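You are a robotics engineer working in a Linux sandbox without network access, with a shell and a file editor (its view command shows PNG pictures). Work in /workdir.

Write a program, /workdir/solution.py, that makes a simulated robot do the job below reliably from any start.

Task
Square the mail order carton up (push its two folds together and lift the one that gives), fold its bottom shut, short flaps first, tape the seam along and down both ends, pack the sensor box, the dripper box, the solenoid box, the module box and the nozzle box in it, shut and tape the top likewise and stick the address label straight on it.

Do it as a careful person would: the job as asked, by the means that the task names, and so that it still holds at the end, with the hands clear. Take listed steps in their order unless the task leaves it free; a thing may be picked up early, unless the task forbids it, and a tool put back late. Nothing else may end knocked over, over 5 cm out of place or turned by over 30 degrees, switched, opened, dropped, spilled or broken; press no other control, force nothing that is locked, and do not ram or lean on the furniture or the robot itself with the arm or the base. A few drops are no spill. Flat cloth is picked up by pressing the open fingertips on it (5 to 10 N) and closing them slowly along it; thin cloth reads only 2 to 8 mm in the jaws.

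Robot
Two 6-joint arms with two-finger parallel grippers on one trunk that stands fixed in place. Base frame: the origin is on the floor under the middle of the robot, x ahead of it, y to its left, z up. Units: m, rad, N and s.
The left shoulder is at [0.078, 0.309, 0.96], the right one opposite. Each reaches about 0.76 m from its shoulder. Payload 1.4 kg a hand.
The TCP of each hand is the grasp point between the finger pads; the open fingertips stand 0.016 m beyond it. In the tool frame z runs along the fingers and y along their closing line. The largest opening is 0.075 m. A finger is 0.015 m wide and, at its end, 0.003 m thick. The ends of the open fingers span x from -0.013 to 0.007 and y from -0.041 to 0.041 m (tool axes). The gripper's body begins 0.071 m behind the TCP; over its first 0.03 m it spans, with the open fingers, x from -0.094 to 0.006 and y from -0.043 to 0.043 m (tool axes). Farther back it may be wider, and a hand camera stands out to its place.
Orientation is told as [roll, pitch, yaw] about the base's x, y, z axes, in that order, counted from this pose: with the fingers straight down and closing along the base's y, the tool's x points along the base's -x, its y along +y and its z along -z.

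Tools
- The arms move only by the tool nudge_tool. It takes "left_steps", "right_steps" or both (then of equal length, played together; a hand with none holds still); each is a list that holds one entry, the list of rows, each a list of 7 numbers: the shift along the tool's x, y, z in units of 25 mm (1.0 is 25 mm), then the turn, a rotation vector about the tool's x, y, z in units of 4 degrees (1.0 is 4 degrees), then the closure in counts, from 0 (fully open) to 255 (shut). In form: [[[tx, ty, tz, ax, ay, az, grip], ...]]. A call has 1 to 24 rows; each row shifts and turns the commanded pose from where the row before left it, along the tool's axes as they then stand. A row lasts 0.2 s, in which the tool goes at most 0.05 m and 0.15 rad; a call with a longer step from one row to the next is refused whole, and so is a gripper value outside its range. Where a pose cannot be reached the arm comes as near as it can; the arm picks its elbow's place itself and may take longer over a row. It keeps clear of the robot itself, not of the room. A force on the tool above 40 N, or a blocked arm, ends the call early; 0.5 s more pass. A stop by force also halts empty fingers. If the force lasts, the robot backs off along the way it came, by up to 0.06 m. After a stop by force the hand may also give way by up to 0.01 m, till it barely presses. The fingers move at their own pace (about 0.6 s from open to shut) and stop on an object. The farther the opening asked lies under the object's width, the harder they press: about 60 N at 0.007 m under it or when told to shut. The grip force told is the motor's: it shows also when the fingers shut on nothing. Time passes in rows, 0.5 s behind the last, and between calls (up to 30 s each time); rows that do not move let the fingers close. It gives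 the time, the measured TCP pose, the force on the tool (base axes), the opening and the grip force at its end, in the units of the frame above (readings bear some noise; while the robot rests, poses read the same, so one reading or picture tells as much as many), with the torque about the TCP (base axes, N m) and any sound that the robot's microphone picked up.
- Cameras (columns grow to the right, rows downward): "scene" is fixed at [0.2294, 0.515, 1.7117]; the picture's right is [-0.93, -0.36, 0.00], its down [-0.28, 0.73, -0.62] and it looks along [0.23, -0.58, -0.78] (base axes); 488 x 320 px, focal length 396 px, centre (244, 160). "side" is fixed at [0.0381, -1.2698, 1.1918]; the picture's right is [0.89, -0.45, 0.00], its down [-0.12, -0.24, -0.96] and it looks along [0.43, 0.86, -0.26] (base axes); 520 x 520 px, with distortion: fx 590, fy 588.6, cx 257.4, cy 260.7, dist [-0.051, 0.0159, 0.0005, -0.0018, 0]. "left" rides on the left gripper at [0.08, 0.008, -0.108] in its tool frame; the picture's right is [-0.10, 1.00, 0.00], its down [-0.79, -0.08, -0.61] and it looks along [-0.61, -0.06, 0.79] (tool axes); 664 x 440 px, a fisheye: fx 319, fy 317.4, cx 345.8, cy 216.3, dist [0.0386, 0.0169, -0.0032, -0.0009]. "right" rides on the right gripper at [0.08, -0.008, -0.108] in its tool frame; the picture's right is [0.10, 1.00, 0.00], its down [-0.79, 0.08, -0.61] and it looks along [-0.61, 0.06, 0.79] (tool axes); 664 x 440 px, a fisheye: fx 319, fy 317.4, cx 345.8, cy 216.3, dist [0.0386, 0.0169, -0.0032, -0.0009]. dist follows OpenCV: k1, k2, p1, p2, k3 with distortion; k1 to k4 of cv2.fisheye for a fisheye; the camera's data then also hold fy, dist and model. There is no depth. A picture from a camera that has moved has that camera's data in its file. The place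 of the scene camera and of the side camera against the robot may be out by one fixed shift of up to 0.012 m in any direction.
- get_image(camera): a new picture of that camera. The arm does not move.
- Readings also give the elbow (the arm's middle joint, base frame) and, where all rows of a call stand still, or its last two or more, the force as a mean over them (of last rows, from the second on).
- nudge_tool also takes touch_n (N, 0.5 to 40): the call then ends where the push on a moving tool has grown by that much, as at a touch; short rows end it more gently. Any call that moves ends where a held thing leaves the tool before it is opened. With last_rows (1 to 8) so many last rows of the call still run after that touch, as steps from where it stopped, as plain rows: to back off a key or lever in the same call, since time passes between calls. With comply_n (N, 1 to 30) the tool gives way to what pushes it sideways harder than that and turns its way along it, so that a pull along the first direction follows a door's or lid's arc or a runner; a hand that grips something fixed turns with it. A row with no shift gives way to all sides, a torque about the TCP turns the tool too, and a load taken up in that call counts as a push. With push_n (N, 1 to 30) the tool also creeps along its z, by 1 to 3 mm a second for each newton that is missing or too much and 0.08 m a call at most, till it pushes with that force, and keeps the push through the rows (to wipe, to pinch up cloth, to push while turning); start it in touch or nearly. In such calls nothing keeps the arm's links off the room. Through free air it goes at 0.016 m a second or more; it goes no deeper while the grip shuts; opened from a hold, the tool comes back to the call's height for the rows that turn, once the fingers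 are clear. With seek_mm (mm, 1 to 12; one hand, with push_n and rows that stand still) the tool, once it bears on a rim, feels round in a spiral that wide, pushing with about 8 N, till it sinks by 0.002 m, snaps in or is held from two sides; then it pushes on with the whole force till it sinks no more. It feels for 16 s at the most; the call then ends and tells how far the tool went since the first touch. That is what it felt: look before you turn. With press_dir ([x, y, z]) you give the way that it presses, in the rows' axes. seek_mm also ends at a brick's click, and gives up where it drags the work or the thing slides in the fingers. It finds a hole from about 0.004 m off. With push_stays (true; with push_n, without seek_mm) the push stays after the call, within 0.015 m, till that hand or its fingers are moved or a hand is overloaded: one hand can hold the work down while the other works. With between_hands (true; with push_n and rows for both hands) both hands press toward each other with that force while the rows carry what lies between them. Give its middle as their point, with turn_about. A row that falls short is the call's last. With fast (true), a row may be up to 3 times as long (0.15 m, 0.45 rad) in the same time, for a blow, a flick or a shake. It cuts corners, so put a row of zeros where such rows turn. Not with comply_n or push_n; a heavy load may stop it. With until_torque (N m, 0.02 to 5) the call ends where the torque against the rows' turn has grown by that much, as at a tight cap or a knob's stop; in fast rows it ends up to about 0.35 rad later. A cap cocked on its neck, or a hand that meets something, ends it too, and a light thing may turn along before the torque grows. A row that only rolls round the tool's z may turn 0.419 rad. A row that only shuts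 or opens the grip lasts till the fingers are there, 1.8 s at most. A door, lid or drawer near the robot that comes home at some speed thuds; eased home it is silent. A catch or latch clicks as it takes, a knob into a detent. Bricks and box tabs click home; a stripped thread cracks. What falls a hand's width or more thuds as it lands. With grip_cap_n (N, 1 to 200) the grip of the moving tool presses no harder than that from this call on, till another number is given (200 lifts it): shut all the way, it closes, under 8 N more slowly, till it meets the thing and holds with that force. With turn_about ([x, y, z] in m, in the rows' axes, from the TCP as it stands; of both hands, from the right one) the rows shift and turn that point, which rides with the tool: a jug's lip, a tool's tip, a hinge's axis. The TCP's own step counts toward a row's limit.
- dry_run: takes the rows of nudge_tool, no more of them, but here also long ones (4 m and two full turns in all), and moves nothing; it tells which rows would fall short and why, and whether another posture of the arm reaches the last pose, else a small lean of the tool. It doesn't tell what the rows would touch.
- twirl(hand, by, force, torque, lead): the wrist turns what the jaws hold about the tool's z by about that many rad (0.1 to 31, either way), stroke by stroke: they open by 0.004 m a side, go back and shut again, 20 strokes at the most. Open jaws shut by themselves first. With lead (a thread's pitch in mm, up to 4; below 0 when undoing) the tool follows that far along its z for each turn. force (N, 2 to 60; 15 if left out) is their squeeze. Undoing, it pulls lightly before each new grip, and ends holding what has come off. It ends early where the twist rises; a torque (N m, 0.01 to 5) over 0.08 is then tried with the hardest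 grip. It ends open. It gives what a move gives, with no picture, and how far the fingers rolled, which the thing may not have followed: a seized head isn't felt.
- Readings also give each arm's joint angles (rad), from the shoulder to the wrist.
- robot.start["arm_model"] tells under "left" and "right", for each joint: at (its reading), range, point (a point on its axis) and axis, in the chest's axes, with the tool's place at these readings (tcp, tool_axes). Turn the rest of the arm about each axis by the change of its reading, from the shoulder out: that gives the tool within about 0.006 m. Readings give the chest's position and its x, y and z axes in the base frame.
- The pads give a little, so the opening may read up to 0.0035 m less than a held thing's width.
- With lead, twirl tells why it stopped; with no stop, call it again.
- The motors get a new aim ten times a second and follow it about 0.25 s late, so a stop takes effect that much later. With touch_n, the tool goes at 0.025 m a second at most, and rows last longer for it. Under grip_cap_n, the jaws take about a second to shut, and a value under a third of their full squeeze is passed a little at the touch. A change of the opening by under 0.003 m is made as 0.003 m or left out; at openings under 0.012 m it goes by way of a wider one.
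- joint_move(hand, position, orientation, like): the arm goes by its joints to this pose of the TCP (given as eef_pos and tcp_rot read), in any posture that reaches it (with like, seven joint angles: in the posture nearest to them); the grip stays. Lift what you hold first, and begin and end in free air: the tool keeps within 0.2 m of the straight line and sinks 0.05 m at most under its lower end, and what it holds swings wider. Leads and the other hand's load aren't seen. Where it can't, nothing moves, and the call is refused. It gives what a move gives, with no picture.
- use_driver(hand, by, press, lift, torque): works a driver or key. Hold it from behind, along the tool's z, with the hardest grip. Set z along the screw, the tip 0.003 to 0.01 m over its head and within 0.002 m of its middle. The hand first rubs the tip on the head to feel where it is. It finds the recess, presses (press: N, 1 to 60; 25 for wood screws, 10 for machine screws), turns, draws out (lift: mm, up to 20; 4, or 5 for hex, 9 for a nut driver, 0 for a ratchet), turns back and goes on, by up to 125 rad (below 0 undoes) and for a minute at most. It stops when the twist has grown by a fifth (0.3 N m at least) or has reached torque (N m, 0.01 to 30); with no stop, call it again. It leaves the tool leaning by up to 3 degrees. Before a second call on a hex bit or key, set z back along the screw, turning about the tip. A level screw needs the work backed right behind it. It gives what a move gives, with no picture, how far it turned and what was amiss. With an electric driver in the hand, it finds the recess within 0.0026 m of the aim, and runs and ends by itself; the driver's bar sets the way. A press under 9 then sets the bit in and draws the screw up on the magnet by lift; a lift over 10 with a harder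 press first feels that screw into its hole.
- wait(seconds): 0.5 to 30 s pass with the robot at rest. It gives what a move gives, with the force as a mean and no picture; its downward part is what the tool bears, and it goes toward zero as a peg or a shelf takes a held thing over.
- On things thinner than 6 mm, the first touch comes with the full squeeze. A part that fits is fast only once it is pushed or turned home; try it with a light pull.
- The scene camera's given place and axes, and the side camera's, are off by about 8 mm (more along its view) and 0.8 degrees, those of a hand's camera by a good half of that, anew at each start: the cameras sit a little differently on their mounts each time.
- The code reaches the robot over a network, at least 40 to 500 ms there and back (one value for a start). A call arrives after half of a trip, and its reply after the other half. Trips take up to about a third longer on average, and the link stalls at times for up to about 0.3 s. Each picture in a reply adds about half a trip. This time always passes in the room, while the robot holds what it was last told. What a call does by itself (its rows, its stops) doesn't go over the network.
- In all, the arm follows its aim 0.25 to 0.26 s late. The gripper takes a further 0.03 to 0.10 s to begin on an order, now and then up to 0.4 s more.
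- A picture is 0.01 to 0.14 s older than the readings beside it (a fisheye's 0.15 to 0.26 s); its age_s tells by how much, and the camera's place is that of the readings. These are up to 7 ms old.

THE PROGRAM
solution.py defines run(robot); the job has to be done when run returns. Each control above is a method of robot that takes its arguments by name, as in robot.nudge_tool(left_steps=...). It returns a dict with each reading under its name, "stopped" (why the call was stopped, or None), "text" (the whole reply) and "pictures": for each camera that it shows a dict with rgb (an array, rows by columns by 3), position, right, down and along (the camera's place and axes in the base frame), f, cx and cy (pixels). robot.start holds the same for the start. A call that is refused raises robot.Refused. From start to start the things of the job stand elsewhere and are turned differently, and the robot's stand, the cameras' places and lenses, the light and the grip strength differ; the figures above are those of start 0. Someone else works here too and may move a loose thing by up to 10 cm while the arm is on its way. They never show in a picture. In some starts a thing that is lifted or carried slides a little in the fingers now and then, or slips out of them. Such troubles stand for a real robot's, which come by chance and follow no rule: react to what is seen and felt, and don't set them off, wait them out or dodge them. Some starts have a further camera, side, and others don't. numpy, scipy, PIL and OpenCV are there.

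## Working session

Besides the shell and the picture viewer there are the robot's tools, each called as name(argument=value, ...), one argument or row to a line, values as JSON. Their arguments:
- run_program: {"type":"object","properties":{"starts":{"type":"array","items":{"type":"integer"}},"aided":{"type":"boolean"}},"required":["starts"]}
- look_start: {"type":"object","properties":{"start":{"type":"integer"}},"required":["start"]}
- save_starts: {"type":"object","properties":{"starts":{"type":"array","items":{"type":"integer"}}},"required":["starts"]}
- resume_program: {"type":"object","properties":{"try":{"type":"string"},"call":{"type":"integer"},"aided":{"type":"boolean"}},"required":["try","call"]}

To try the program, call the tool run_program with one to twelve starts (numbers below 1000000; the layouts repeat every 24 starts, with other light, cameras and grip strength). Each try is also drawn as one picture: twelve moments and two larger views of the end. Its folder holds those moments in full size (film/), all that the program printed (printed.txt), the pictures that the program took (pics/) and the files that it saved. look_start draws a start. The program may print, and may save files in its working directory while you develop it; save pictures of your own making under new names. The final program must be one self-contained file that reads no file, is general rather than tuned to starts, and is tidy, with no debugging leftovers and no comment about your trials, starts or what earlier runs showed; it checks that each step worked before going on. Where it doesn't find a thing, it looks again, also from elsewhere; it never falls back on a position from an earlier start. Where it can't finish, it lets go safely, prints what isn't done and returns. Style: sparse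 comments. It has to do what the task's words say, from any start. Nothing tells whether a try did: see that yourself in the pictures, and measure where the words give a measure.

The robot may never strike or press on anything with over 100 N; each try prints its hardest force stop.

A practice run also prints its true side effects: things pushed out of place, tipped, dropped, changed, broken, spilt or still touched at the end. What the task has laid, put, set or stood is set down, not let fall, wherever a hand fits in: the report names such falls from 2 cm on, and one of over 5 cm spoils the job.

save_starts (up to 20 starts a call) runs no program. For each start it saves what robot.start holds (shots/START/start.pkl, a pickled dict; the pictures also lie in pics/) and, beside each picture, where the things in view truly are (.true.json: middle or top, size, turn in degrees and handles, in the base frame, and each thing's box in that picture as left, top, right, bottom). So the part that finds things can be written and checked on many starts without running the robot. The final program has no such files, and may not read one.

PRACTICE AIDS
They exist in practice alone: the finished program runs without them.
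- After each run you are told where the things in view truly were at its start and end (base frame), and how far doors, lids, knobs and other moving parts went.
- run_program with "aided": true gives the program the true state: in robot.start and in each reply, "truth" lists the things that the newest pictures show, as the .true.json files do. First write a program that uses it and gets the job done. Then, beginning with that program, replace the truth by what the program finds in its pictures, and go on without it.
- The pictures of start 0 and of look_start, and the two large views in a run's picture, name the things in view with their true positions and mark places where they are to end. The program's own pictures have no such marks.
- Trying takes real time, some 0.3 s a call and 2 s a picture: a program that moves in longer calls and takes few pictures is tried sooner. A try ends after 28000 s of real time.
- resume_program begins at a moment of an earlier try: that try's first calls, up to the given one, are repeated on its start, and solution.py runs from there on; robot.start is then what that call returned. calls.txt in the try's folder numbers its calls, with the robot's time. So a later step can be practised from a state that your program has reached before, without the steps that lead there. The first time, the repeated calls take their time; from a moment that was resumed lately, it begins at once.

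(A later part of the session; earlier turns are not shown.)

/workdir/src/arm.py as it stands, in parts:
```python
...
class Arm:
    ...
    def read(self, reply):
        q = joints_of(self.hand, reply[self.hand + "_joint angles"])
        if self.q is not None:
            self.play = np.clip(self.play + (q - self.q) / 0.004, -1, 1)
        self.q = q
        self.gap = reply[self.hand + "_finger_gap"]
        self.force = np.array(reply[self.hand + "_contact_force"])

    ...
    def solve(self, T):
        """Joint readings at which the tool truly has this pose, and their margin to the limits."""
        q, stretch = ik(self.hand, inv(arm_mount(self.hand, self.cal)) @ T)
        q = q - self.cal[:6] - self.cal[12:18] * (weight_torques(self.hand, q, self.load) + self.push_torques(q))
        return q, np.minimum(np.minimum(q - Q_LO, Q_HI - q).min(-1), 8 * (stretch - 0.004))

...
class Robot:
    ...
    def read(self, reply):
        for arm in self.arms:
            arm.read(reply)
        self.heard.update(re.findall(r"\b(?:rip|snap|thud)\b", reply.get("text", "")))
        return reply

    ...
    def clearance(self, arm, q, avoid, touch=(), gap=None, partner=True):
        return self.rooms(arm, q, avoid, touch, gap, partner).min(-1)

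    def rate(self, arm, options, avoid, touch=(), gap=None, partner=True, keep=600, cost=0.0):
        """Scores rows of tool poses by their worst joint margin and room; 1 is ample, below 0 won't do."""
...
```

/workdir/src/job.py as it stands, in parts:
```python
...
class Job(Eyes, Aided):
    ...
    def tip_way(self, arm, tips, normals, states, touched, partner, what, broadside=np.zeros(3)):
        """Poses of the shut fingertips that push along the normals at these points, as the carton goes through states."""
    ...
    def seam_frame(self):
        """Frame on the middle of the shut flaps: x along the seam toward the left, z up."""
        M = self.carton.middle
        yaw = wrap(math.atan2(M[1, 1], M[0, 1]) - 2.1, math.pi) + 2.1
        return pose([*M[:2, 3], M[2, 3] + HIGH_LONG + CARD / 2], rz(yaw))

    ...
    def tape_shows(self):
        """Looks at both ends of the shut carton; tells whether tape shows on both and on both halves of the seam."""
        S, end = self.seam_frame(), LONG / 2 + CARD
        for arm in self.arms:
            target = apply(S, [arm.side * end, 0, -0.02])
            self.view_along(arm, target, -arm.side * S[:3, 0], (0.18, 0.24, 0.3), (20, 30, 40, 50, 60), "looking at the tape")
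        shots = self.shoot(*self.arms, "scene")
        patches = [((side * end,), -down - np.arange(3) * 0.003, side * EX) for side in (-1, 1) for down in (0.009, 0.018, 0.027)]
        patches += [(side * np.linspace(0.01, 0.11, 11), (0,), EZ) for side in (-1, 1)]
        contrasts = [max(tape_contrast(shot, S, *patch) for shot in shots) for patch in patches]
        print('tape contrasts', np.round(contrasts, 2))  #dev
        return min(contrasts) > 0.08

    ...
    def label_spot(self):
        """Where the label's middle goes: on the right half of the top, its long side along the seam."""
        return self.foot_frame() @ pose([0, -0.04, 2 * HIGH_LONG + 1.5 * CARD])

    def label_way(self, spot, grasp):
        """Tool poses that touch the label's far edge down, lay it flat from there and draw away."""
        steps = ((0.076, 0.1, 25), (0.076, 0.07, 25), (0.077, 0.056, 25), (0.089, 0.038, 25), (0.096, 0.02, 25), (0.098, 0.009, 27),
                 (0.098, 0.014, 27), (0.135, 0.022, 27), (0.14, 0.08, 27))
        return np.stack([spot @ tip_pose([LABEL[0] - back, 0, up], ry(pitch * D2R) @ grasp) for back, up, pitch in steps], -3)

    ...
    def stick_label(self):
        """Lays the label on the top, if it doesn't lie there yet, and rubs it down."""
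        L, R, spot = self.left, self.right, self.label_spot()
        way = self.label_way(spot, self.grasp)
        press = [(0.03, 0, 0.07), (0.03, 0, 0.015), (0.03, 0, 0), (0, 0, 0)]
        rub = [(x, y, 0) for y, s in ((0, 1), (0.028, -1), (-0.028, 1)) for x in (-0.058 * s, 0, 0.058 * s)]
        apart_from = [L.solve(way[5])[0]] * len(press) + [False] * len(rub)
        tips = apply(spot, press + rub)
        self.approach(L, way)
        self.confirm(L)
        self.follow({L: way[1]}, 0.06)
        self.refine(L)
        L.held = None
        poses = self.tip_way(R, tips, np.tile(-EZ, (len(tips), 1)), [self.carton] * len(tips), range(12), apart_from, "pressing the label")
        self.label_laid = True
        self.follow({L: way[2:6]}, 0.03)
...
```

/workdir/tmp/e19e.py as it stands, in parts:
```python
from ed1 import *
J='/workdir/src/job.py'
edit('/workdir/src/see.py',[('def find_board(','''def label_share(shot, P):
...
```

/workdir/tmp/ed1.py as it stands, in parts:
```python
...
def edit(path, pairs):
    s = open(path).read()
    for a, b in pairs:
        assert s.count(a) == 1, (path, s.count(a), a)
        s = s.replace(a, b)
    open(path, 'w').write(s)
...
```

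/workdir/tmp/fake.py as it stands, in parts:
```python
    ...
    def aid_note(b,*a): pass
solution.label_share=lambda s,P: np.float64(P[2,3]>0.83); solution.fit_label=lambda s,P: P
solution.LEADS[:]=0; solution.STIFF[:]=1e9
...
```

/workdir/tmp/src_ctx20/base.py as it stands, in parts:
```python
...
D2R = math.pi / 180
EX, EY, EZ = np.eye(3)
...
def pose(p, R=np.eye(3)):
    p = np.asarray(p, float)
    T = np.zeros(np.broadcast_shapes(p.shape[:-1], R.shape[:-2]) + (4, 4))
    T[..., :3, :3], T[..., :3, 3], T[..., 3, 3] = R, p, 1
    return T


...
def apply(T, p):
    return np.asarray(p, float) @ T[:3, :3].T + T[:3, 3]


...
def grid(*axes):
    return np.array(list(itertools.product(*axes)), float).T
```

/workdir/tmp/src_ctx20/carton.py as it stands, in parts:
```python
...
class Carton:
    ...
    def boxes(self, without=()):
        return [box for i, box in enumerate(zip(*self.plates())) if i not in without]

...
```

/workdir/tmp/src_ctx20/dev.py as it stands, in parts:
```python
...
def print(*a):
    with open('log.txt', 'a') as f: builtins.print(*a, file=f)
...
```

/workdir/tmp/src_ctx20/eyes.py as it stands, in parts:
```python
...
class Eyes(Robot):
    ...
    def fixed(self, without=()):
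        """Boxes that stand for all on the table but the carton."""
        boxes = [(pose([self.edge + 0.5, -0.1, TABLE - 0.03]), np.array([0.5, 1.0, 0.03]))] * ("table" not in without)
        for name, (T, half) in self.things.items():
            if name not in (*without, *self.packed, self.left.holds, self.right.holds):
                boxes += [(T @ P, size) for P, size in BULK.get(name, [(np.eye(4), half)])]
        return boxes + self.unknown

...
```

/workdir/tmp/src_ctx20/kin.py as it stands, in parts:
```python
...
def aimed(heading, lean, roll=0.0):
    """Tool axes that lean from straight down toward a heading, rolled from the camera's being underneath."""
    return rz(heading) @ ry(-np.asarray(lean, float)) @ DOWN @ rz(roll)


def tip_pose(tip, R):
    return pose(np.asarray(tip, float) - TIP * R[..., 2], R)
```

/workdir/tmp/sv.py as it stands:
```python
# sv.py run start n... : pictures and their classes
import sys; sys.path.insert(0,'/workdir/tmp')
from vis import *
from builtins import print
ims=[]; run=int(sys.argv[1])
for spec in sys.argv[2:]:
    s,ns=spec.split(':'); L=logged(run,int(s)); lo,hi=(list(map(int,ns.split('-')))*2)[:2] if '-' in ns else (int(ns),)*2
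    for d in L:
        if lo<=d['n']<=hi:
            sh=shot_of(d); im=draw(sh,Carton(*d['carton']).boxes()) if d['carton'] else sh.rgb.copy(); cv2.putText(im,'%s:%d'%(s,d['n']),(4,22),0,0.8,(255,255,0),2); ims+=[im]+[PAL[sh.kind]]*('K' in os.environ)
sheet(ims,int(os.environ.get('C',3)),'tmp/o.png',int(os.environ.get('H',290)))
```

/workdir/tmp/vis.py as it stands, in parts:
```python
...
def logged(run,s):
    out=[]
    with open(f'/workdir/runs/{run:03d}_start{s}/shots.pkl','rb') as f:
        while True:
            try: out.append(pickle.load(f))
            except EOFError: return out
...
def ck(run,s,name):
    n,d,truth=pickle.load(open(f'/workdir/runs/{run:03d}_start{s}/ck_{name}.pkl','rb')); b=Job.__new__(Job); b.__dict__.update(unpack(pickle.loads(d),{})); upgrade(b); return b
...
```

View /workdir/tmp/o.png

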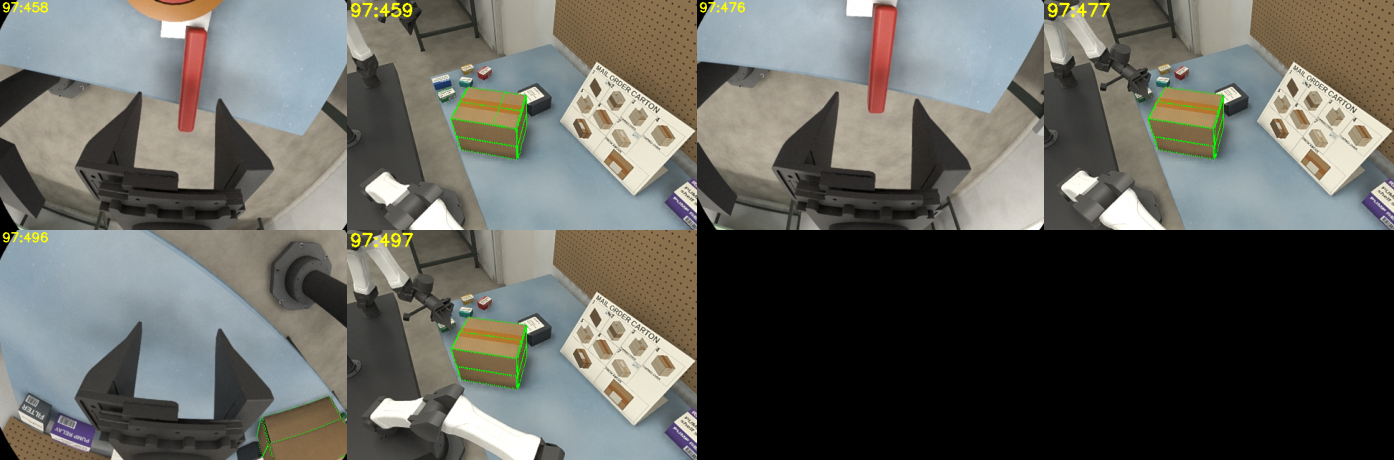

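```bash
cd /workdir && sed -n 196,282p src/see.py; grep -n "def seek" -B22 -A48 src/eyes.py; for d in 085_start12 085_start15 098_start49 098_start50 098_start62 076_start5 076_start9; do echo $d $(tail -1 runs/$d/log.txt); done
```

```text
    pts = np.sin(rng.uniform(-1.3, 1.3, (count, 3)))
    pts[np.arange(count), axis] = np.where(axis == 2, 1, np.sign(pts[np.arange(count), axis]))
    return place(np.asarray(poses), box, pts * np.asarray(halves)[box])


# ---------------------------------------------------------------- the things on the table
BOXES = {"sensor": ("blue", (0.085, 0.05, 0.04)), "dripper": ("green", (0.075, 0.048, 0.035)), "solenoid": ("red", (0.065, 0.045, 0.04)),
         "module": ("teal", (0.06, 0.042, 0.032)), "nozzle": ("yellow", (0.06, 0.04, 0.03))}
CARD_COLOURS, ON_CARD = among("card", "tape"), worth(-0.7, card=0.4, tape=0)
LABEL, LABEL_HIGH = np.array([0.057, 0.038, 0.0002]), TABLE + 0.075
FEEDER = pose([0.026, 0, -0.0375]), np.array([0.059, 0.06, 0.0375])
GUN_HIGH, HUB, HANDLE = TABLE + 0.029, (np.array([0.036, 0.008, 0.026]), 0.036), (pose([-0.089, -0.0175, 0]), np.array([0.063, 0.009, 0.015]))
BOARD = pose([0, 0, 0], ry(-60 * D2R)) @ pose([0.15, 0, 0]), np.array([0.152, 0.212, 0.001])


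def around(centre, reach, step):
    return centre + np.arange(-math.ceil(reach / step), math.ceil(reach / step) + 1) * step


def surest(finds):
    return max(finds, key=lambda found: found[-1])


def find(shots, parts, colours, points, gains, high, axes, guess, spans=(0.008, 0.004, 0.003)):
    """Finds a thing that stands on the table: its pose, its half sizes and how sure that is.

    Away from where it is expected, a find counts only as far as one picture shows the whole thing from near by.
    """
    poses, halves = (np.array(column) for column in zip(*parts))
    sigma = (0.008, 0.008, 0.15, 0.008, 0.15, 0.15)[:len(axes)]

    def settled(T):
        x, _, share = fit(shots, lambda x: T @ placed(x) @ poses, halves, sigma, among(*colours), spans, step=0.005)
        T = T @ placed(x)
        if len(x) > 3 and T[2, 3] - np.abs(T[2, :3]) @ halves[0] < TABLE - 0.005:
            share = 0.0
        if guess is not None and np.all(np.array(apart(T, guess)) < [0.015, 0.15]):
            return T, halves[0], 1.2 * share
        sight = max(np.mean(shot.kinds(shot.project(apply(T, points))) != KINDS.index("hidden"))
                    * min(1, shot.f[0] / norm(T[:3, 3] - shot.T[:3, 3]) / 600) ** 0.5 for shot in shots)
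        return T, halves[0], share * min(1, sight / 0.85) ** 2

    starts = [pose(high * EZ) @ placed(x) for x, _ in scan(shots, points, gains, lambda X: pose(high * EZ) @ placed(X), axes, 4)]
    return surest(settled(T) for T in starts + ([] if guess is None or abs(guess[2, 3] - high) > 0.001 else [guess]))


def area(centre, reach, step):
    return [around(c, r, step) for c, r in zip(centre, np.broadcast_to(reach, 2))]


def find_box(shots, name, centre, reach, guess=None):
    """Finds a box by its colour, on its bottom or, failing that, on a side, on an end or leaning on something."""
    colour, size = BOXES[name]
    lump = face_points([np.eye(4)], [0.4 * np.array(size)], 33)
    spot, amount = scan(shots, lump, worth(0, table=0, **{colour: 1}), lambda X: pose(np.c_[X, np.full(len(X), TABLE + 0.02)]),
                        area(centre, reach, 0.015))[0]
    gains, finds = worth(-0.4, white=0.35, grey=0.2, **{colour: 0.5}), []
    level = [*area(spot, 0.04, 0.008), np.arange(12) * math.pi / 12]
    leaning = [*area(spot, 0.03, 0.012), np.arange(8) * math.pi / 8, np.arange(1, 4) * 0.012, *[around(0, 0.7, 0.35)] * 2]
    for order, axes, doubt in (((0, 1, 2), level, 0), ((0, 2, 1), level, 0.1), ((2, 1, 0), level, 0.1), ((0, 1, 2), leaning, 0.15), ((0, 2, 1), leaning, 0.2)):
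        if finds and (amount < 0.08 or surest(finds)[2] > (0.75 if axes is level else 0.45 * (guess is not None))):
            break
        half = np.take(size, order) / 2
        points = face_points([np.eye(4)], [half], 100) if axes is level else 0.95 * half * grid(*[(-1, 0, 1)] * 3).T
        T, _, share = find(shots, [(np.eye(4), half)], (colour, "white"), points, gains, TABLE + half[2], axes, guess, (0.012, 0.007, 0.004, 0.003))
        finds.append((T, half, share * (amount > 0.08) - doubt))
    return surest(finds)


def find_gun(shots, centre, reach, guess=None):
    middle, radius = HUB
    ring = rz(np.arange(12) * math.pi / 6)[..., 0]
    hub = [(pose(middle, rz(k * math.pi / 6)), radius * np.array([0.975, 0.26, 0.03])) for k in range(6)]
    red = np.vstack([middle + 0.8 * radius * ring, face_points(*zip(HANDLE), 30)])
    gains = np.array([worth(red=1)] * len(red) + [worth(tape=1, card=0.7)] * len(ring))
    return find(shots, [HANDLE, *hub], ("red",), np.vstack([red, middle + 0.047 * ring]), gains, GUN_HIGH,
                [*area(centre, reach, 0.02), around(0, 3, 0.2)], guess)


def find_feeder(shots, centre, reach, guess=None):
    sheet, sides = face_points([np.eye(4)], [LABEL], 50), face_points(*zip(FEEDER), 90)
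    sides = sides[(sides[:, 2] < -0.04) & (sides[:, 0] > 0)]
    gains = np.array([worth(white=0.6, grey=0.3, dark=-0.3)] * len(sheet) + [worth(-0.5, dark=0.6, table=-0.7)] * len(sides))
    return find(shots, [(np.eye(4), LABEL)], ("white",), np.vstack([sheet, sides]), gains, LABEL_HIGH,
                [*area(centre, reach, 0.02), around(0, 1.2, 0.2)], guess)


217-        self.calibrated = True
218-        self.aid_frame()  #dev
219-
220-    def survey(self):
221-        """Finds the table's edges and all that is on it."""
222-        shots = []
223-        for spots in (((0.55, 0.1), (0.5, -0.62)), ((0.45, 0.3), (0.68, -0.22))):
224-            arms = [arm for arm, spot in zip(self.arms, spots) if self.view_from(arm, np.r_[spot, TABLE], 0.4)]
225-            shots += self.shoot(*arms, "scene")
226-        self.edge = find_edge(shots, grid((0,), np.linspace(-0.75, 0.3, 40), (TABLE,)).T, EX, np.arange(0.15, 0.5, 0.01))
227-        line = grid(np.linspace(0.4, 0.75, 20), (0,), (TABLE,)).T
228-        self.rims = find_edge(shots, line, EY, np.arange(-1.3, -0.8, 0.01)), -find_edge(shots, line, -EY, np.arange(-0.8, -0.25, 0.01))
229-        for name in AREAS:
230-            self.seek(name, shots)
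231-        self.unknown = []
232-
233-    def make_out(self, shots, name, centre, reach, guess):
234-        T, half, share = find_thing([shot.hide(self.carton) if self.carton.shear > 0.5 else shot for shot in shots], name, centre, reach, guess)
235-        if name in BOXES and guess is not None and T[:3, 0] @ guess[:3, 0] < 0:
236-            T = T @ pose(np.zeros(3), rz(math.pi))
237-        return T, half, share
238-
239:    def seek(self, name, shots=()):
240-        """Finds a thing; while the find is doubtful, looks again from elsewhere and farther afield."""
241-        guess = self.things[name][0] if name in self.things else None
242-        centre, reach = AREAS[name] if guess is None else (guess[:2, 3], 0.13)
243-        spot = centre
244-        self.doubtful.add(name)
245-        for attempt in range(7):
246-            if attempt or not shots:
247-                near = [arm for arm in self.arms if norm(arm.base[:2] - spot) < 0.72]
248-                shots = self.look([*spot, TABLE + 0.03], 0.3, near, attempt > 1)
249-            T, half, share = self.make_out(shots, name, centre, reach, guess)
250-            self.aid_thing(name, T, half, share)  #dev
251-            if share > 0.58 - 0.025 * attempt:
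252-                self.things[name] = T, half
253-                return self.doubtful.remove(name)
254-            if attempt:
255-                centre, reach = AREAS[name]
256-            spot = T[:2, 3] if share > 0.25 and attempt % 3 < 2 else centre + self.rng.uniform(-0.7, 0.7, 2) * reach
257-        raise Failed("the %s isn't found" % name)
258-
259-    def is_gone(self, shots, name):
260-        """Whether bare table shows where a thing should be."""
261-        T, half = self.things[name]
262-        points = np.vstack([apply(T @ P, 0.55 * size * grid(*[(-1, 0, 1)] * 3).T) for P, size in BULK.get(name, [(np.eye(4), half)])[:2]])
263-        return any(np.mean(shot.kinds(shot.project(points)) == KINDS.index("table")) > 0.2 for shot in shots)
264-
265-    def glance(self, arm, name):
266-        """Checks from close by that a thing is still where it was; gives the small move that it is off by."""
267-        (old, size), shots = self.things[name], self.shoot(arm, "scene")
268-        T, half, share = self.make_out(shots, name, old[:2, 3], 0.12, old)
269-        T, half, share = self.aid_thing(name, T, half, share, old)  #dev
270-        moved = np.any(np.array(apart(T, old)) > [0.014, 0.2]) or np.any(half != size)
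271-        if share > 0.4 and not moved:
272-            self.things[name] = T, half
273-            return T @ inv(old)
274-        if share > 0.55 or self.is_gone(shots, name):
275-            self.doubtful.add(name)
276-            raise Failed("the %s isn't where it was" % name)
277-        return np.eye(4)
278-
279-    def shows_inside(self, name):
280-        """Whether a box's colour shows through the mouth of the open carton."""
281-        M = self.carton.middle
282-        mouth = apply(M, grid((HIGH_LONG,), np.linspace(-0.46, 0.46, 40) * LONG, np.linspace(-0.44, 0.44, 30) * WIDE).T)
283-        shots = self.look(M[:3, 3], 0.36, [self.left], steep=True)
284-        share = max(np.mean(shot.kinds(shot.project(mouth)) == KINDS.index(BOXES[name][0])) for shot in shots)
285-        print('   inside', name, share)  #dev
286-        return share > 0.008
287-
085_start12 END t 1170 cpu 532 taped 0 packed 0 gun 0 label 0
085_start15 END t 1587 cpu 656 taped 0 packed 0 gun 0 label 0
098_start49 END t 1680 cpu 53 taped 2 packed 5 gun 1 label 1
098_start50 END t 1675 cpu 51 taped 2 packed 5 gun 1 label 1
098_start62 END t 1181 cpu 43 taped 1 packed 1 gun 1 label 0
076_start5 END t 1976 cpu 69 taped 2 packed 5 gun 1 label 1
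076_start9 END t 1766 cpu 61 taped 2 packed 5 gun 1 label 1
```

```bash
cd /workdir && for d in runs/103_*; do echo $(basename $d) $(grep -h "^label \[\|label fit\|label gap\|label held\|left on feeder" $d/log.txt | sed 's/np.float64//; s/\(\.[0-9]\{4\}\)[0-9]*/\1/g; s/label//g' | cut -c1-70); done; grep -n "def tape_contrast" -A14 src/see.py; awk '/== stick the label/{f=1} f' runs/103_start92/log.txt | cut -c1-220 | head; grep -n "place is taken" -B22 -A22 src/arm.py
```

```text
103_start102 [ 0.46 -0.13 -0.57] 1.0 0.0 10.0 1.0 fit [-1. 0. 0. 0. 0. 0.] gap 0.0004 0.0023 left on feeder [(0.11)] [859] held off [ 1. -12. 61.]
103_start106 [ 0.45 -0.14 -0.58] 1.0 0.0 14.9999 1.0 fit [-2. 0. 1. 0. 0. 0.] gap 0.0002 0.0055 left on feeder [(0.11)] [910] held off [ -2. -13. 61.]
103_start107 [ 0.46 -0.13 -0.52] 1.0 0.0 25.0 1.0 fit [-4. 1. 2. 0. 0. 7.] gap 0.0002 0.0065 left on feeder [(0.02)] [893] held off [ -5. -10. 59.]
103_start109 [ 0.46 -0.14 -0.58] 1.0 0.0 14.9999 1.0 fit [-4. 1. 2. 0. 0. -1.] gap 0.0001 0.0048 left on feeder [(0.11)] [875] held off [ -1. -13. 62.]
103_start111 [ 0.46 -0.15 -0.57] 1.0 0.0 5.0 1.0 fit [-5. -0. -0. 0. 0. -0.] gap 0.0003 0.0008 left on feeder [(0.11)] [1009] held off [ -2. -10. 63.]
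103_start90
103_start91 [ 0.47 -0.13 -0.58] 1.0 0.0 29.9999 -1.0 fit [-4. -2. 2. 0. 0. -7.] gap 0.0003 0.0229 left on feeder [(0.11)] [947] held off [-2. 11. 60.]
103_start92 [ 0.46 -0.12 -0.49] 1.0 0.0 5.0 1.0 fit [-4. 1. 1. 0. 0. 0.] gap 0.0003 0.0006 left on feeder [(0.11)] [943] held off [ -4. -11. 63.]
103_start93 [ 0.46 -0.14 -0.59] 1.0 -20.0 5.0 1.0 fit [ -3. 2. 0. 0. 0. -29.] gap 0.0002 0.0007 left on feeder [(0.14)] [907] held off [ 13. -13. 61.]
103_start94 [ 0.46 -0.14 -0.57] -1.03 -20.0 25.0 -1.0 [ 0.42 -0.14 -0.61] -0.32 -29.9999 20.0 -1.0 [ 0.42 -0.14 -0.26] -1.07 -20.0 25.0 -1.0 [ 0.42 -0.18 -0.61] 0.27 -20.0 20.0 -1.0 [ 0.42 -0.18 -0.26] 0.04 -20.0 20.0 -1.0 [ 0.42 -0.22 -0.61] 0.27 -20.0 20.0 -1.0 [ 0.42 -0.22 -0.26] 0.27 -20.0 20.0 -1.0 [ 0.46 -0.14 -0.61] -1.08 -20.0 25.0 -1.0 [ 0.46 -0.14 -0.26] -0.77 -29.9999 20.0 -1.0 [ 0.46 -0.18 -0.61] 0.03 -20.0 25.0 -1.0 [ 0.46 -0.18 -0.26] -0.32 -29.9999 20.0 -1.0 [ 0.46 -0.22 -0.61] 0.27 -20.0 20.0 -1.0 [ 0.46 -0.22 -0.26] 0.27 -20.0 20.0 -1.0 [ 0.43 -0.18 -0.59] 0.06 -20.0 20.0 -1.0 fit [-2. 0. 2. 0. 0. 1.] gap 0.0002 0.0074 left on feeder [(0.11)] [948] held off [-14. 14. 65.]
103_start95 [ 0.47 -0.13 -0.56] -0.32 -29.9999 20.0 -1.0 [ 0.42 -0.14 -0.61] -0.31 -20.0 20.0 -1.0 [ 0.42 -0.14 -0.26] -0.31 -20.0 20.0 -1.0 [ 0.42 -0.18 -0.61] 0.6 -29.9999 29.9999 1.0 [ 0.42 -0.18 -0.26] 0.29 -29.9999 29.9999 1.0 [ 0.42 -0.22 -0.61] 1.0 -20.0 25.0 1.0 [ 0.42 -0.22 -0.26] 0.78 -29.9999 5.0 1.0 [ 0.46 -0.14 -0.61] -0.32 -29.9999 20.0 -1.0 [ 0.46 -0.14 -0.26] -0.31 -20.0 20.0 -1.0 [ 0.46 -0.18 -0.61] -0.31 -20.0 20.0 -1.0 [ 0.46 -0.18 -0.26] -0.68 -10.0 5.0 -1.0 [ 0.46 -0.22 -0.61] 0.94 -20.0 29.9999 1.0 [ 0.46 -0.22 -0.26] 1.0 -29.9999 5.0 1.0 [ 0.43 -0.18 -0.55] 0.24 -29.9999 29.9999 1.0 fit [-0. 1. 1. 0. 0. -5.] gap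 0.0004 0.0102 left on feeder [(0.11)] [1011] held off [22. -9. 57.]
103_start97
374:def tape_contrast(shot, S, along, up, normal):
375-    """How much the seam's band differs from the card beside it on a patch of the shut carton; 0 where that isn't in view."""
376-    x, z, y = grid(along, up, (-0.042, -0.035, -0.01, 0, 0.01, 0.035, 0.042))
377-    points, band = apply(S, np.c_[x, y, z]), np.abs(y) < 0.02
378-    uv = shot.project(points)
379-    seen = ~among("dark", "hidden")[shot.kinds(uv)] & (unit(shot.T[:3, 3] - points) @ S[:3, :3] @ normal > 0.15)
380-    if min((seen & band).sum(), (seen & ~band).sum()) < 6:
381-        return 0.0
382-    tone = shot.sample(shot.tone, uv)[0]
383-    return norm(np.median(tone[seen & band], 0) - np.median(tone[seen & ~band], 0))
[943 1657s] == stick the label on
  [949] confirm up1 0.461 -0.124 yaw -28 sh 90 fl [90 90 90 90] [90 90 90 90] | share 0.92 err 2 mm 0.1 deg sh 0 [0 0 0 0]
hold 1.0 -0.0 [-0.509  0.841 -0.157 -1.425  0.667 -0.287]
Couldn't stick the label on: the left arm's place is taken
[961 1687s] == look things over
  [967] see up1 0.459 -0.124 yaw -28 sh 90 fl [90 90 90 90] [90 90 90 90] | share 0.95 err 1 mm 0.2 deg sh 0 [0 0 0 0]
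[968 1696s] == stick the label on
  [972] confirm up1 0.459 -0.124 yaw -28 sh 90 fl [90 90 90 90] [90 90 90 90] | share 0.92 err 1 mm 0.3 deg sh 0 [0 0 0 0]
hold 1.0 0.006 [-0.511  0.953 -0.37  -1.323  0.669 -0.285]
  [1000] see up1 0.468 -0.133 yaw -26 sh 90 fl [90 90 90 90] [90 90 90 90] | share 0.96 err 0 mm 0.0 deg sh 0 [0 0 0 0]
335-            price = np.broadcast_to(cost, options.shape[:2])[k] + 2 * (1 - score) ** 2
336-            best = np.argsort(price)[:400]
337-            q, total, back = arm.solve(poses[best])[0], price[best], None
338-            if layers:
339-                step = ((q[:, None] - layers[-1][1]) ** 2).sum(-1)
340-                sums = layers[-1][2] + 2 * step + 4 * step ** 2
341-                total, back = total + sums.min(1), sums.argmin(1)
342-            layers.append((best, q, total, back, score[best]))
343-        i, way, worst = layers[-1][2].argmin(), [], 1.0
344-        for poses, (best, _, _, back, score) in zip(options[::-1], layers[::-1]):
345-            way.append(poses[best[i]])
346-            worst, i = min(worst, score[i]), i if back is None else back[i]
347-        if worst < 0.3: print('   tight', what, arm.hand, round(worst, 2))  #dev
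348-        if worst < -0.4:
349-            raise Failed("the %s arm has no posture for %s" % (arm.hand, what))
350-        return np.array(way[::-1])
351-
352-    def route(self, arm, end, avoid, gap):
353-        """Joint waypoints to the end that keep clear of things, from two trees grown toward each other."""
354-        ends = np.array([arm.q, end])
355-        own = self.rooms(arm, ends, avoid, gap=gap)
356-        if own[1].min() < -0.008:
357:            raise Failed("the %s arm's place is taken" % arm.hand)
358-
359-        def advance(a, b):
360-            qs = a + (b - a) * np.linspace(0, 1, 3 + int(np.abs(b - a).max() / 0.05))[:, None]
361-            near = np.abs(qs[:, None] - ends).max(-1)[..., None]
362-            need = np.minimum(room, (np.minimum(own, room) - 0.003 + 0.05 * near).min(1))
363-            blocked = np.flatnonzero(np.any(self.rooms(arm, qs, avoid, gap=gap) < need, 1))
364-            return (b, True) if not len(blocked) else (qs[max(0, blocked[0] - 2)], False)
365-
366-        def extend(tree, q):
367-            parent = min(tree, key=lambda node: norm(node[-1] - q))
368-            q, arrived = advance(parent[-1], q)
369-            if arrived or norm(q - parent[-1]) > 0.05:
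370-                tree.append(parent + [q])
371-                return tree[-1], arrived
372-            return parent, False
373-
374-        for room in (0.025, 0.016, 0.009, 0.003):
375-            if advance(*ends)[1]:
376-                return [end]
377-            trees = [[[q]] for q in ends]
378-            for i in range(300):
379-                side = i % 2
```

```bash
cd /workdir && for d in runs/103_* runs/101_*; do awk '/== stick the label/{f=1} f' $d/log.txt | grep "^hold" | cut -c1-70; done; grep -B3 "label gap" runs/103_start91/log.txt | cut -c1-200; sed -n 272,281p src/job.py; sed -n 288,334p src/arm.py
```

```text
hold 1.0 0.007 [-0.534  0.99  -0.436 -1.303  0.631 -0.287]
hold 1.0 0.014 [-0.552  0.974 -0.42  -1.335  0.639 -0.269]
hold 1.0 0.011 [-0.516  0.976 -0.425 -1.342  0.714 -0.194]
hold 1.0 0.013 [-0.557  0.962 -0.408 -1.432  0.659 -0.218]
hold 0.74 0.012 [-0.547  1.04  -0.536 -1.199  0.634 -0.308]
hold 1.0 0.025 [-0.522  0.878 -0.315 -1.075  0.486 -0.85 ]
hold 1.0 -0.0 [-0.509  0.841 -0.157 -1.425  0.667 -0.287]
hold 1.0 0.006 [-0.511  0.953 -0.37  -1.323  0.669 -0.285]
hold 1.0 0.007 [-0.551  0.984 -0.444 -1.372  0.687 -0.249]
hold 0.96 0.001 [-0.628  1.018 -0.496 -1.311  0.667 -0.215]
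hold 1.0 0.001 [-0.632  0.99  -0.45  -1.36   0.64  -0.268]
hold 1.0 0.027 [-0.563  0.686  0.041 -1.421  0.33  -1.102]
hold 1.0 0.025 [-0.59   0.703  0.015 -1.359  0.342 -1.187]
hold 1.0 0.024 [-0.561  0.799 -0.2   -1.211  0.436 -0.81 ]
hold 1.0 0.025 [-0.539  0.885 -0.334 -1.068  0.513 -0.916]
hold 0.99 0.026 [-0.534  0.935 -0.442 -1.092  0.535 -0.964]
hold 0.95 0.014 [-0.583  1.007 -0.45  -1.458  0.419 -0.463]
hold 1.0 -0.0 [-0.524  0.856 -0.193 -1.452  0.684 -0.311]
hold 1.0 -0.0 [-0.527  0.976 -0.422 -1.344  0.685 -0.31 ]
hold 1.0 0.025 [-0.539  0.818 -0.219 -1.15   0.47  -0.935]
hold 1.0 -0.0 [-0.532  0.849 -0.174 -1.454  0.634 -0.28 ]
hold 1.0 0.037 [-0.531  0.967 -0.398 -1.347  0.635 -0.278]
hold 1.0 -0.0 [-0.526  0.838 -0.157 -1.467  0.667 -0.282]
hold 1.0 0.037 [-0.525  0.952 -0.372 -1.364  0.67  -0.279]
hold 0.86 0.007 [-0.534  1.026 -0.511 -1.288  0.647 -0.248]
hold 1.0 0.004 [-0.546  0.956 -0.386 -1.406  0.647 -0.299]
label fit [-4. -2.  2.  0.  0. -7.]
      l err mm [ 1. -1.  0.] deg [ 0.  0. -0.] F [-1.3  2.  -3. ] gap 0.04
      r err mm [ 4. -3.  4.] deg [-2. -0.  0.] F [ 0.  -5.   1.8] gap 0.0694
label gap 0.0003 0.022925919496834167
    def tip_way(self, arm, tips, normals, states, touched, partner, what, broadside=np.zeros(3)):
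        """Poses of the shut fingertips that push along the normals at these points, as the carton goes through states."""
        heading, lean, roll = grid(np.arange(-75, 76, 15), np.arange(0, 81, 10), np.arange(-105, 106, 15)) * D2R
        A = aimed(arm.heading(tips[0]) + heading, lean, roll)
        table, *rest = self.fixed()
        cost = 1 - normals @ A[:, :, 2].T + np.abs(broadside @ A[:, :, 0].T)
        return self.thread(arm, tip_pose(np.array(tips)[:, None], A), [rest + s.boxes(without=touched) for s in states],
                           [[table] + [s.boxes()[k] for k in touched] for s in states], 0, partner, cost, what)

    def flap_way(self, arm, wall, states, offs, partner, along):
        for arm, gap in gaps.items():
            arm.grip = closure(gap)
        self.read(self.link.nudge_tool(**{a.hand + "_steps": [[[0.0] * 6 + [a.grip]] * 2] for a in gaps}, **options))

    def rooms(self, arm, q, avoid, touch=(), gap=None, partner=True):
        """Room between each sphere of the arm and the boxes to avoid, those that its fingertips may touch, and the other arm."""
        centres, radii = arm.body(q, gap)
        far = box_distance(centres, avoid)
        if len(avoid):
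            hand = centres[..., :-11, :]
            own = np.minimum(norm(hand - arm.base + 0.01 * EZ) - 0.078, norm(hand[..., None, :] - centres[..., None, -3:, :]).min(-1) - 0.04)
            far[..., :-11] = np.minimum(far[..., :-11], own)
            far[..., :-3] = np.minimum(far[..., :-3], box_distance(centres[..., :-3, :], TRUNK))
        far[..., 4:] = np.minimum(far[..., 4:], box_distance(centres[..., 4:, :], touch) + 0.006)
        if partner is not False:
            other = self.other(arm)
            spots, size = other.body(other.q if partner is True else partner)
            d = (centres ** 2).sum(-1)[..., None] + (spots ** 2).sum(-1) - 2 * centres @ spots.T
            far = np.minimum(far, (np.sqrt(np.maximum(d, 0)) - size).min(-1) - 0.01)
        return far - radii

    def clearance(self, arm, q, avoid, touch=(), gap=None, partner=True):
        return self.rooms(arm, q, avoid, touch, gap, partner).min(-1)

    def rate(self, arm, options, avoid, touch=(), gap=None, partner=True, keep=600, cost=0.0):
        """Scores rows of tool poses by their worst joint margin and room; 1 is ample, below 0 won't do."""
        q, margin = arm.solve(options)
        score = np.minimum(margin.min(-1) / 0.2, 1)
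        best = np.argsort(cost - score)[:keep]
        best = best[score[best] > -0.5]
        room = np.full(len(score), -9.0)
        room[best] = self.clearance(arm, q[best], avoid, touch, gap, partner).min(-1) / 0.015
        return np.where(score > -0.5, np.minimum(score, room), score - 9)

    def choose(self, arm, options, avoid, touch=(), gap=None, partner=True, cost=0.0, what="a move"):
        score = self.rate(arm, options, avoid, touch, gap, partner, cost=cost)
        k = np.argmax(score + 2 * np.minimum(score - 0.1, 0) - cost - 10 * (score < -0.3))
        if score[k] < 0.6: print('   tight', what, arm.hand, score[k].round(2), arm.solve(options[k])[1].min().round(2))  #dev
        if score[k] < -0.3:
            raise Failed("the %s arm has no posture for %s" % (arm.hand, what))
        return k

    def thread(self, arm, options, avoid, touch, gap, partner=None, cost=0.0, what="a move"):
        """Picks one tool pose for each waypoint, so that all have room and each lies near the one before."""
        layers = []
        for k, poses in enumerate(options):
            score = self.rate(arm, poses[:, None], avoid[k], touch[k], gap, False if partner is None else partner[k], 900)
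```

```bash
cd /workdir && cat > tmp/lb.py <<'E'
import sys,re,glob; sys.path.insert(0,'/workdir/tmp')
from vis import *
from builtins import print
for run,s in ((103,92),(103,94),(103,95),(101,80),(101,84),(101,72),(103,102)):
    n=re.findall(r'\[(\d+) \d+s\] == stick the label',open(f'runs/{run}_start{s}/log.txt').read())[0]
    b=ck(run,s,n); L,R=b.arms; spot=b.label_spot(); way=b.label_way(spot,b.grasp); L.held=None
    press = [(0.03, 0, 0.07), (0.03, 0, 0.015), (0.03, 0, 0), (0, 0, 0)]
    rub = [(x, y, 0) for y, s in ((0, 1), (0.028, -1), (-0.028, 1)) for x in (-0.058 * s, 0, 0.058 * s)]
    tips = apply(spot, press + rub); S=b.seam_frame()
    heading, lean, spin, along, side = grid(np.arange(-75, 31, 15) * D2R, np.arange(25, 71, 15) * D2R, np.arange(-90, 91, 45) * D2R,(-0.06, -0.03, 0, 0.03, 0.06), (-0.05, -0.042))
    options = tip_pose(apply(S, np.c_[along, side, 0 * side]), aimed(L.heading(S[:3, 3]) + heading, lean, spin)); cost=0.3 * lean + 5 * np.abs(along + 0.02)
    score = b.rate(L, pose(np.outer([0.075, 0.03, 0], EZ)) @ options[:, None], b.fixed(), b.carton.boxes(), 0, False, cost=cost)
    best = np.argsort(cost - score)[:300]; q = L.solve(options[best])[0]
    out=[]
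    for braced in (False,L.solve(tip_pose(apply(S,[0,-0.05,0]),aimed(L.heading(S[:3,3])-0.5,0.9)))[0]):
        poses = b.tip_way(R, tips, np.tile(-EZ, (len(tips), 1)), [b.carton] * len(tips), range(12), [L.solve(way[5])[0]] * len(press) + [braced] * len(rub), "pressing the label")
        room = np.min([b.clearance(L, q, (), (), 0, p) for p in R.solve(poses[3:])[0]], 0)
        k = np.argmax(np.minimum(score[best], room / 0.025) - cost[best]); j=best[k]
        out.append('%.3f %s lean %s'%(room[k],(np.array([heading[j],lean[j],spin[j]])/D2R).round(),(np.arccos(-poses[4:,2,2])/D2R).round().max()))
    print(run,s,*out,sep=' | ')
E
python3 tmp/lb.py
```

```text
103 | 92 | -0.005 [-45.  70.   0.] lean 20.0 | 0.017 [-30.  55. -45.] lean 20.0
103 | 94 | 0.004 [-45.  55. -45.] lean 10.0 | 0.019 [-45.  70.   0.] lean 20.0
103 | 95 | -0.001 [-45.  70.   0.] lean 20.0 | 0.018 [-30.  55. -45.] lean 20.0
101 | 80 | -0.002 [-45.  55. -45.] lean 20.0 | 0.017 [-30.  55. -45.] lean 20.0
101 | 84 | -0.003 [-45.  55. -45.] lean 20.0 | 0.016 [-30.  55. -45.] lean 20.0
101 | 72 | 0.018 [-45.  70.   0.] lean 20.0 | 0.017 [-30.  55. -45.] lean 20.0
103 | 102 | 0.008 [-30.  55. -45.] lean 10.0 | 0.021 [-45.  70.   0.] lean 20.0
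```

```bash
cd /workdir/tmp && python3 - <<'E'
from ed1 import *
edit('/workdir/src/job.py',[
("        apart_from = [L.solve(way[5])[0]] * len(press) + [False] * len(rub)\n",
"        braced = tip_pose(apply(spot, [0, 0.09, 0]), aimed(L.heading(spot[:3, 3]) - 0.45, 0.9))\n        apart_from = [L.solve(way[5])[0]] * len(press) + [L.solve(braced)[0]] * len(rub)\n"),
("return min(contrasts) > 0.08","return min(contrasts) > 0.055")])
E
cd ..; grep -h "gun check\|mid tape" runs/103_start92/log.txt | cut -c1-40; grep -A3 "^stopped: .*held thing left" runs/098_start49/log.txt runs/098_start50/log.txt | cut -c1-170 | grep -v pack | head -20; python3 - <<'E'
import sys; sys.path.insert(0,'/workdir/tmp')
from vis import *
from builtins import print
print([(d['n'],d['name']) for d in logged(103,90) if 410<d['n']<450])
print([(d['n'],d['name'],d['tag']) for d in logged(103,92) if d['holds'][1]=='gun'])
E
```

```text
  [429] gun check [-0.5  2.1  5.6] -5.2 
  [445] mid tape up0 0.461 -0.140 yaw -3
  [834] gun check [2.  0.7 7.8] -2.2 tru
  [851] mid tape up1 0.460 -0.124 yaw -2
runs/098_start49/log.txt:stopped: stopped in row 6 (right hand): the held thing left the tool; the commanded pose is now the measured one [] [('right', array([-1.06,  1.0
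runs/098_start49/log.txt-Couldn't tape the top: a move was stopped
runs/098_start49/log.txt-[770 1340s] == look things over
runs/098_start49/log.txt-  [778] see up1 0.459 -0.144 yaw -30 sh 90 fl [90 90 90 90] [51 88 53 94] | share 0.90 err 0 mm 0.2 deg sh 0 [ 0 -1  0 36] BAD
--
runs/098_start50/log.txt:stopped: stopped in row 8 (right hand): the held thing left the tool; the commanded pose is now the measured one [] [('right', array([-0.9 ,  0.7
runs/098_start50/log.txt-Couldn't tape the bottom: a move was stopped
runs/098_start50/log.txt-[390 686s] == look things over
runs/098_start50/log.txt-  [396] see up0 0.469 -0.129 yaw -35 sh 90 fl [52 88 52 88] [0 0 0 0] | share 0.90 err 1 mm 0.1 deg sh 0 [2 2 2 2]
[(413, 'left'), (414, 'scene'), (424, 'left'), (425, 'right'), (426, 'scene'), (427, 'scene'), (429, 'right'), (430, 'scene'), (432, 'right'), (433, 'scene'), (435, 'right'), (436, 'scene'), (438, 'right'), (439, 'scene'), (441, 'right'), (442, 'scene'), (444, 'right'), (445, 'scene'), (447, 'right'), (448, 'scene')]
[(424, 'left', 'tape the bottom'), (425, 'scene', 'tape the bottom'), (429, 'left', 'gun check'), (432, 'left', 'gun check'), (433, 'scene', 'gun check'), (445, 'scene', 'mid tape'), (829, 'left', 'tape the top'), (830, 'scene', 'tape the top'), (834, 'left', 'gun check'), (837, 'left', 'gun check'), (838, 'scene', 'gun check'), (851, 'scene', 'mid tape')]
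```

```bash
cd /workdir && C=3 H=330 python3 tmp/sv.py 103 90:413-414 90:425-425 90:435-435 90:444-444 90:447-447 92:429-429 92:432-432 92:445-445
```

```text
(no output)
```

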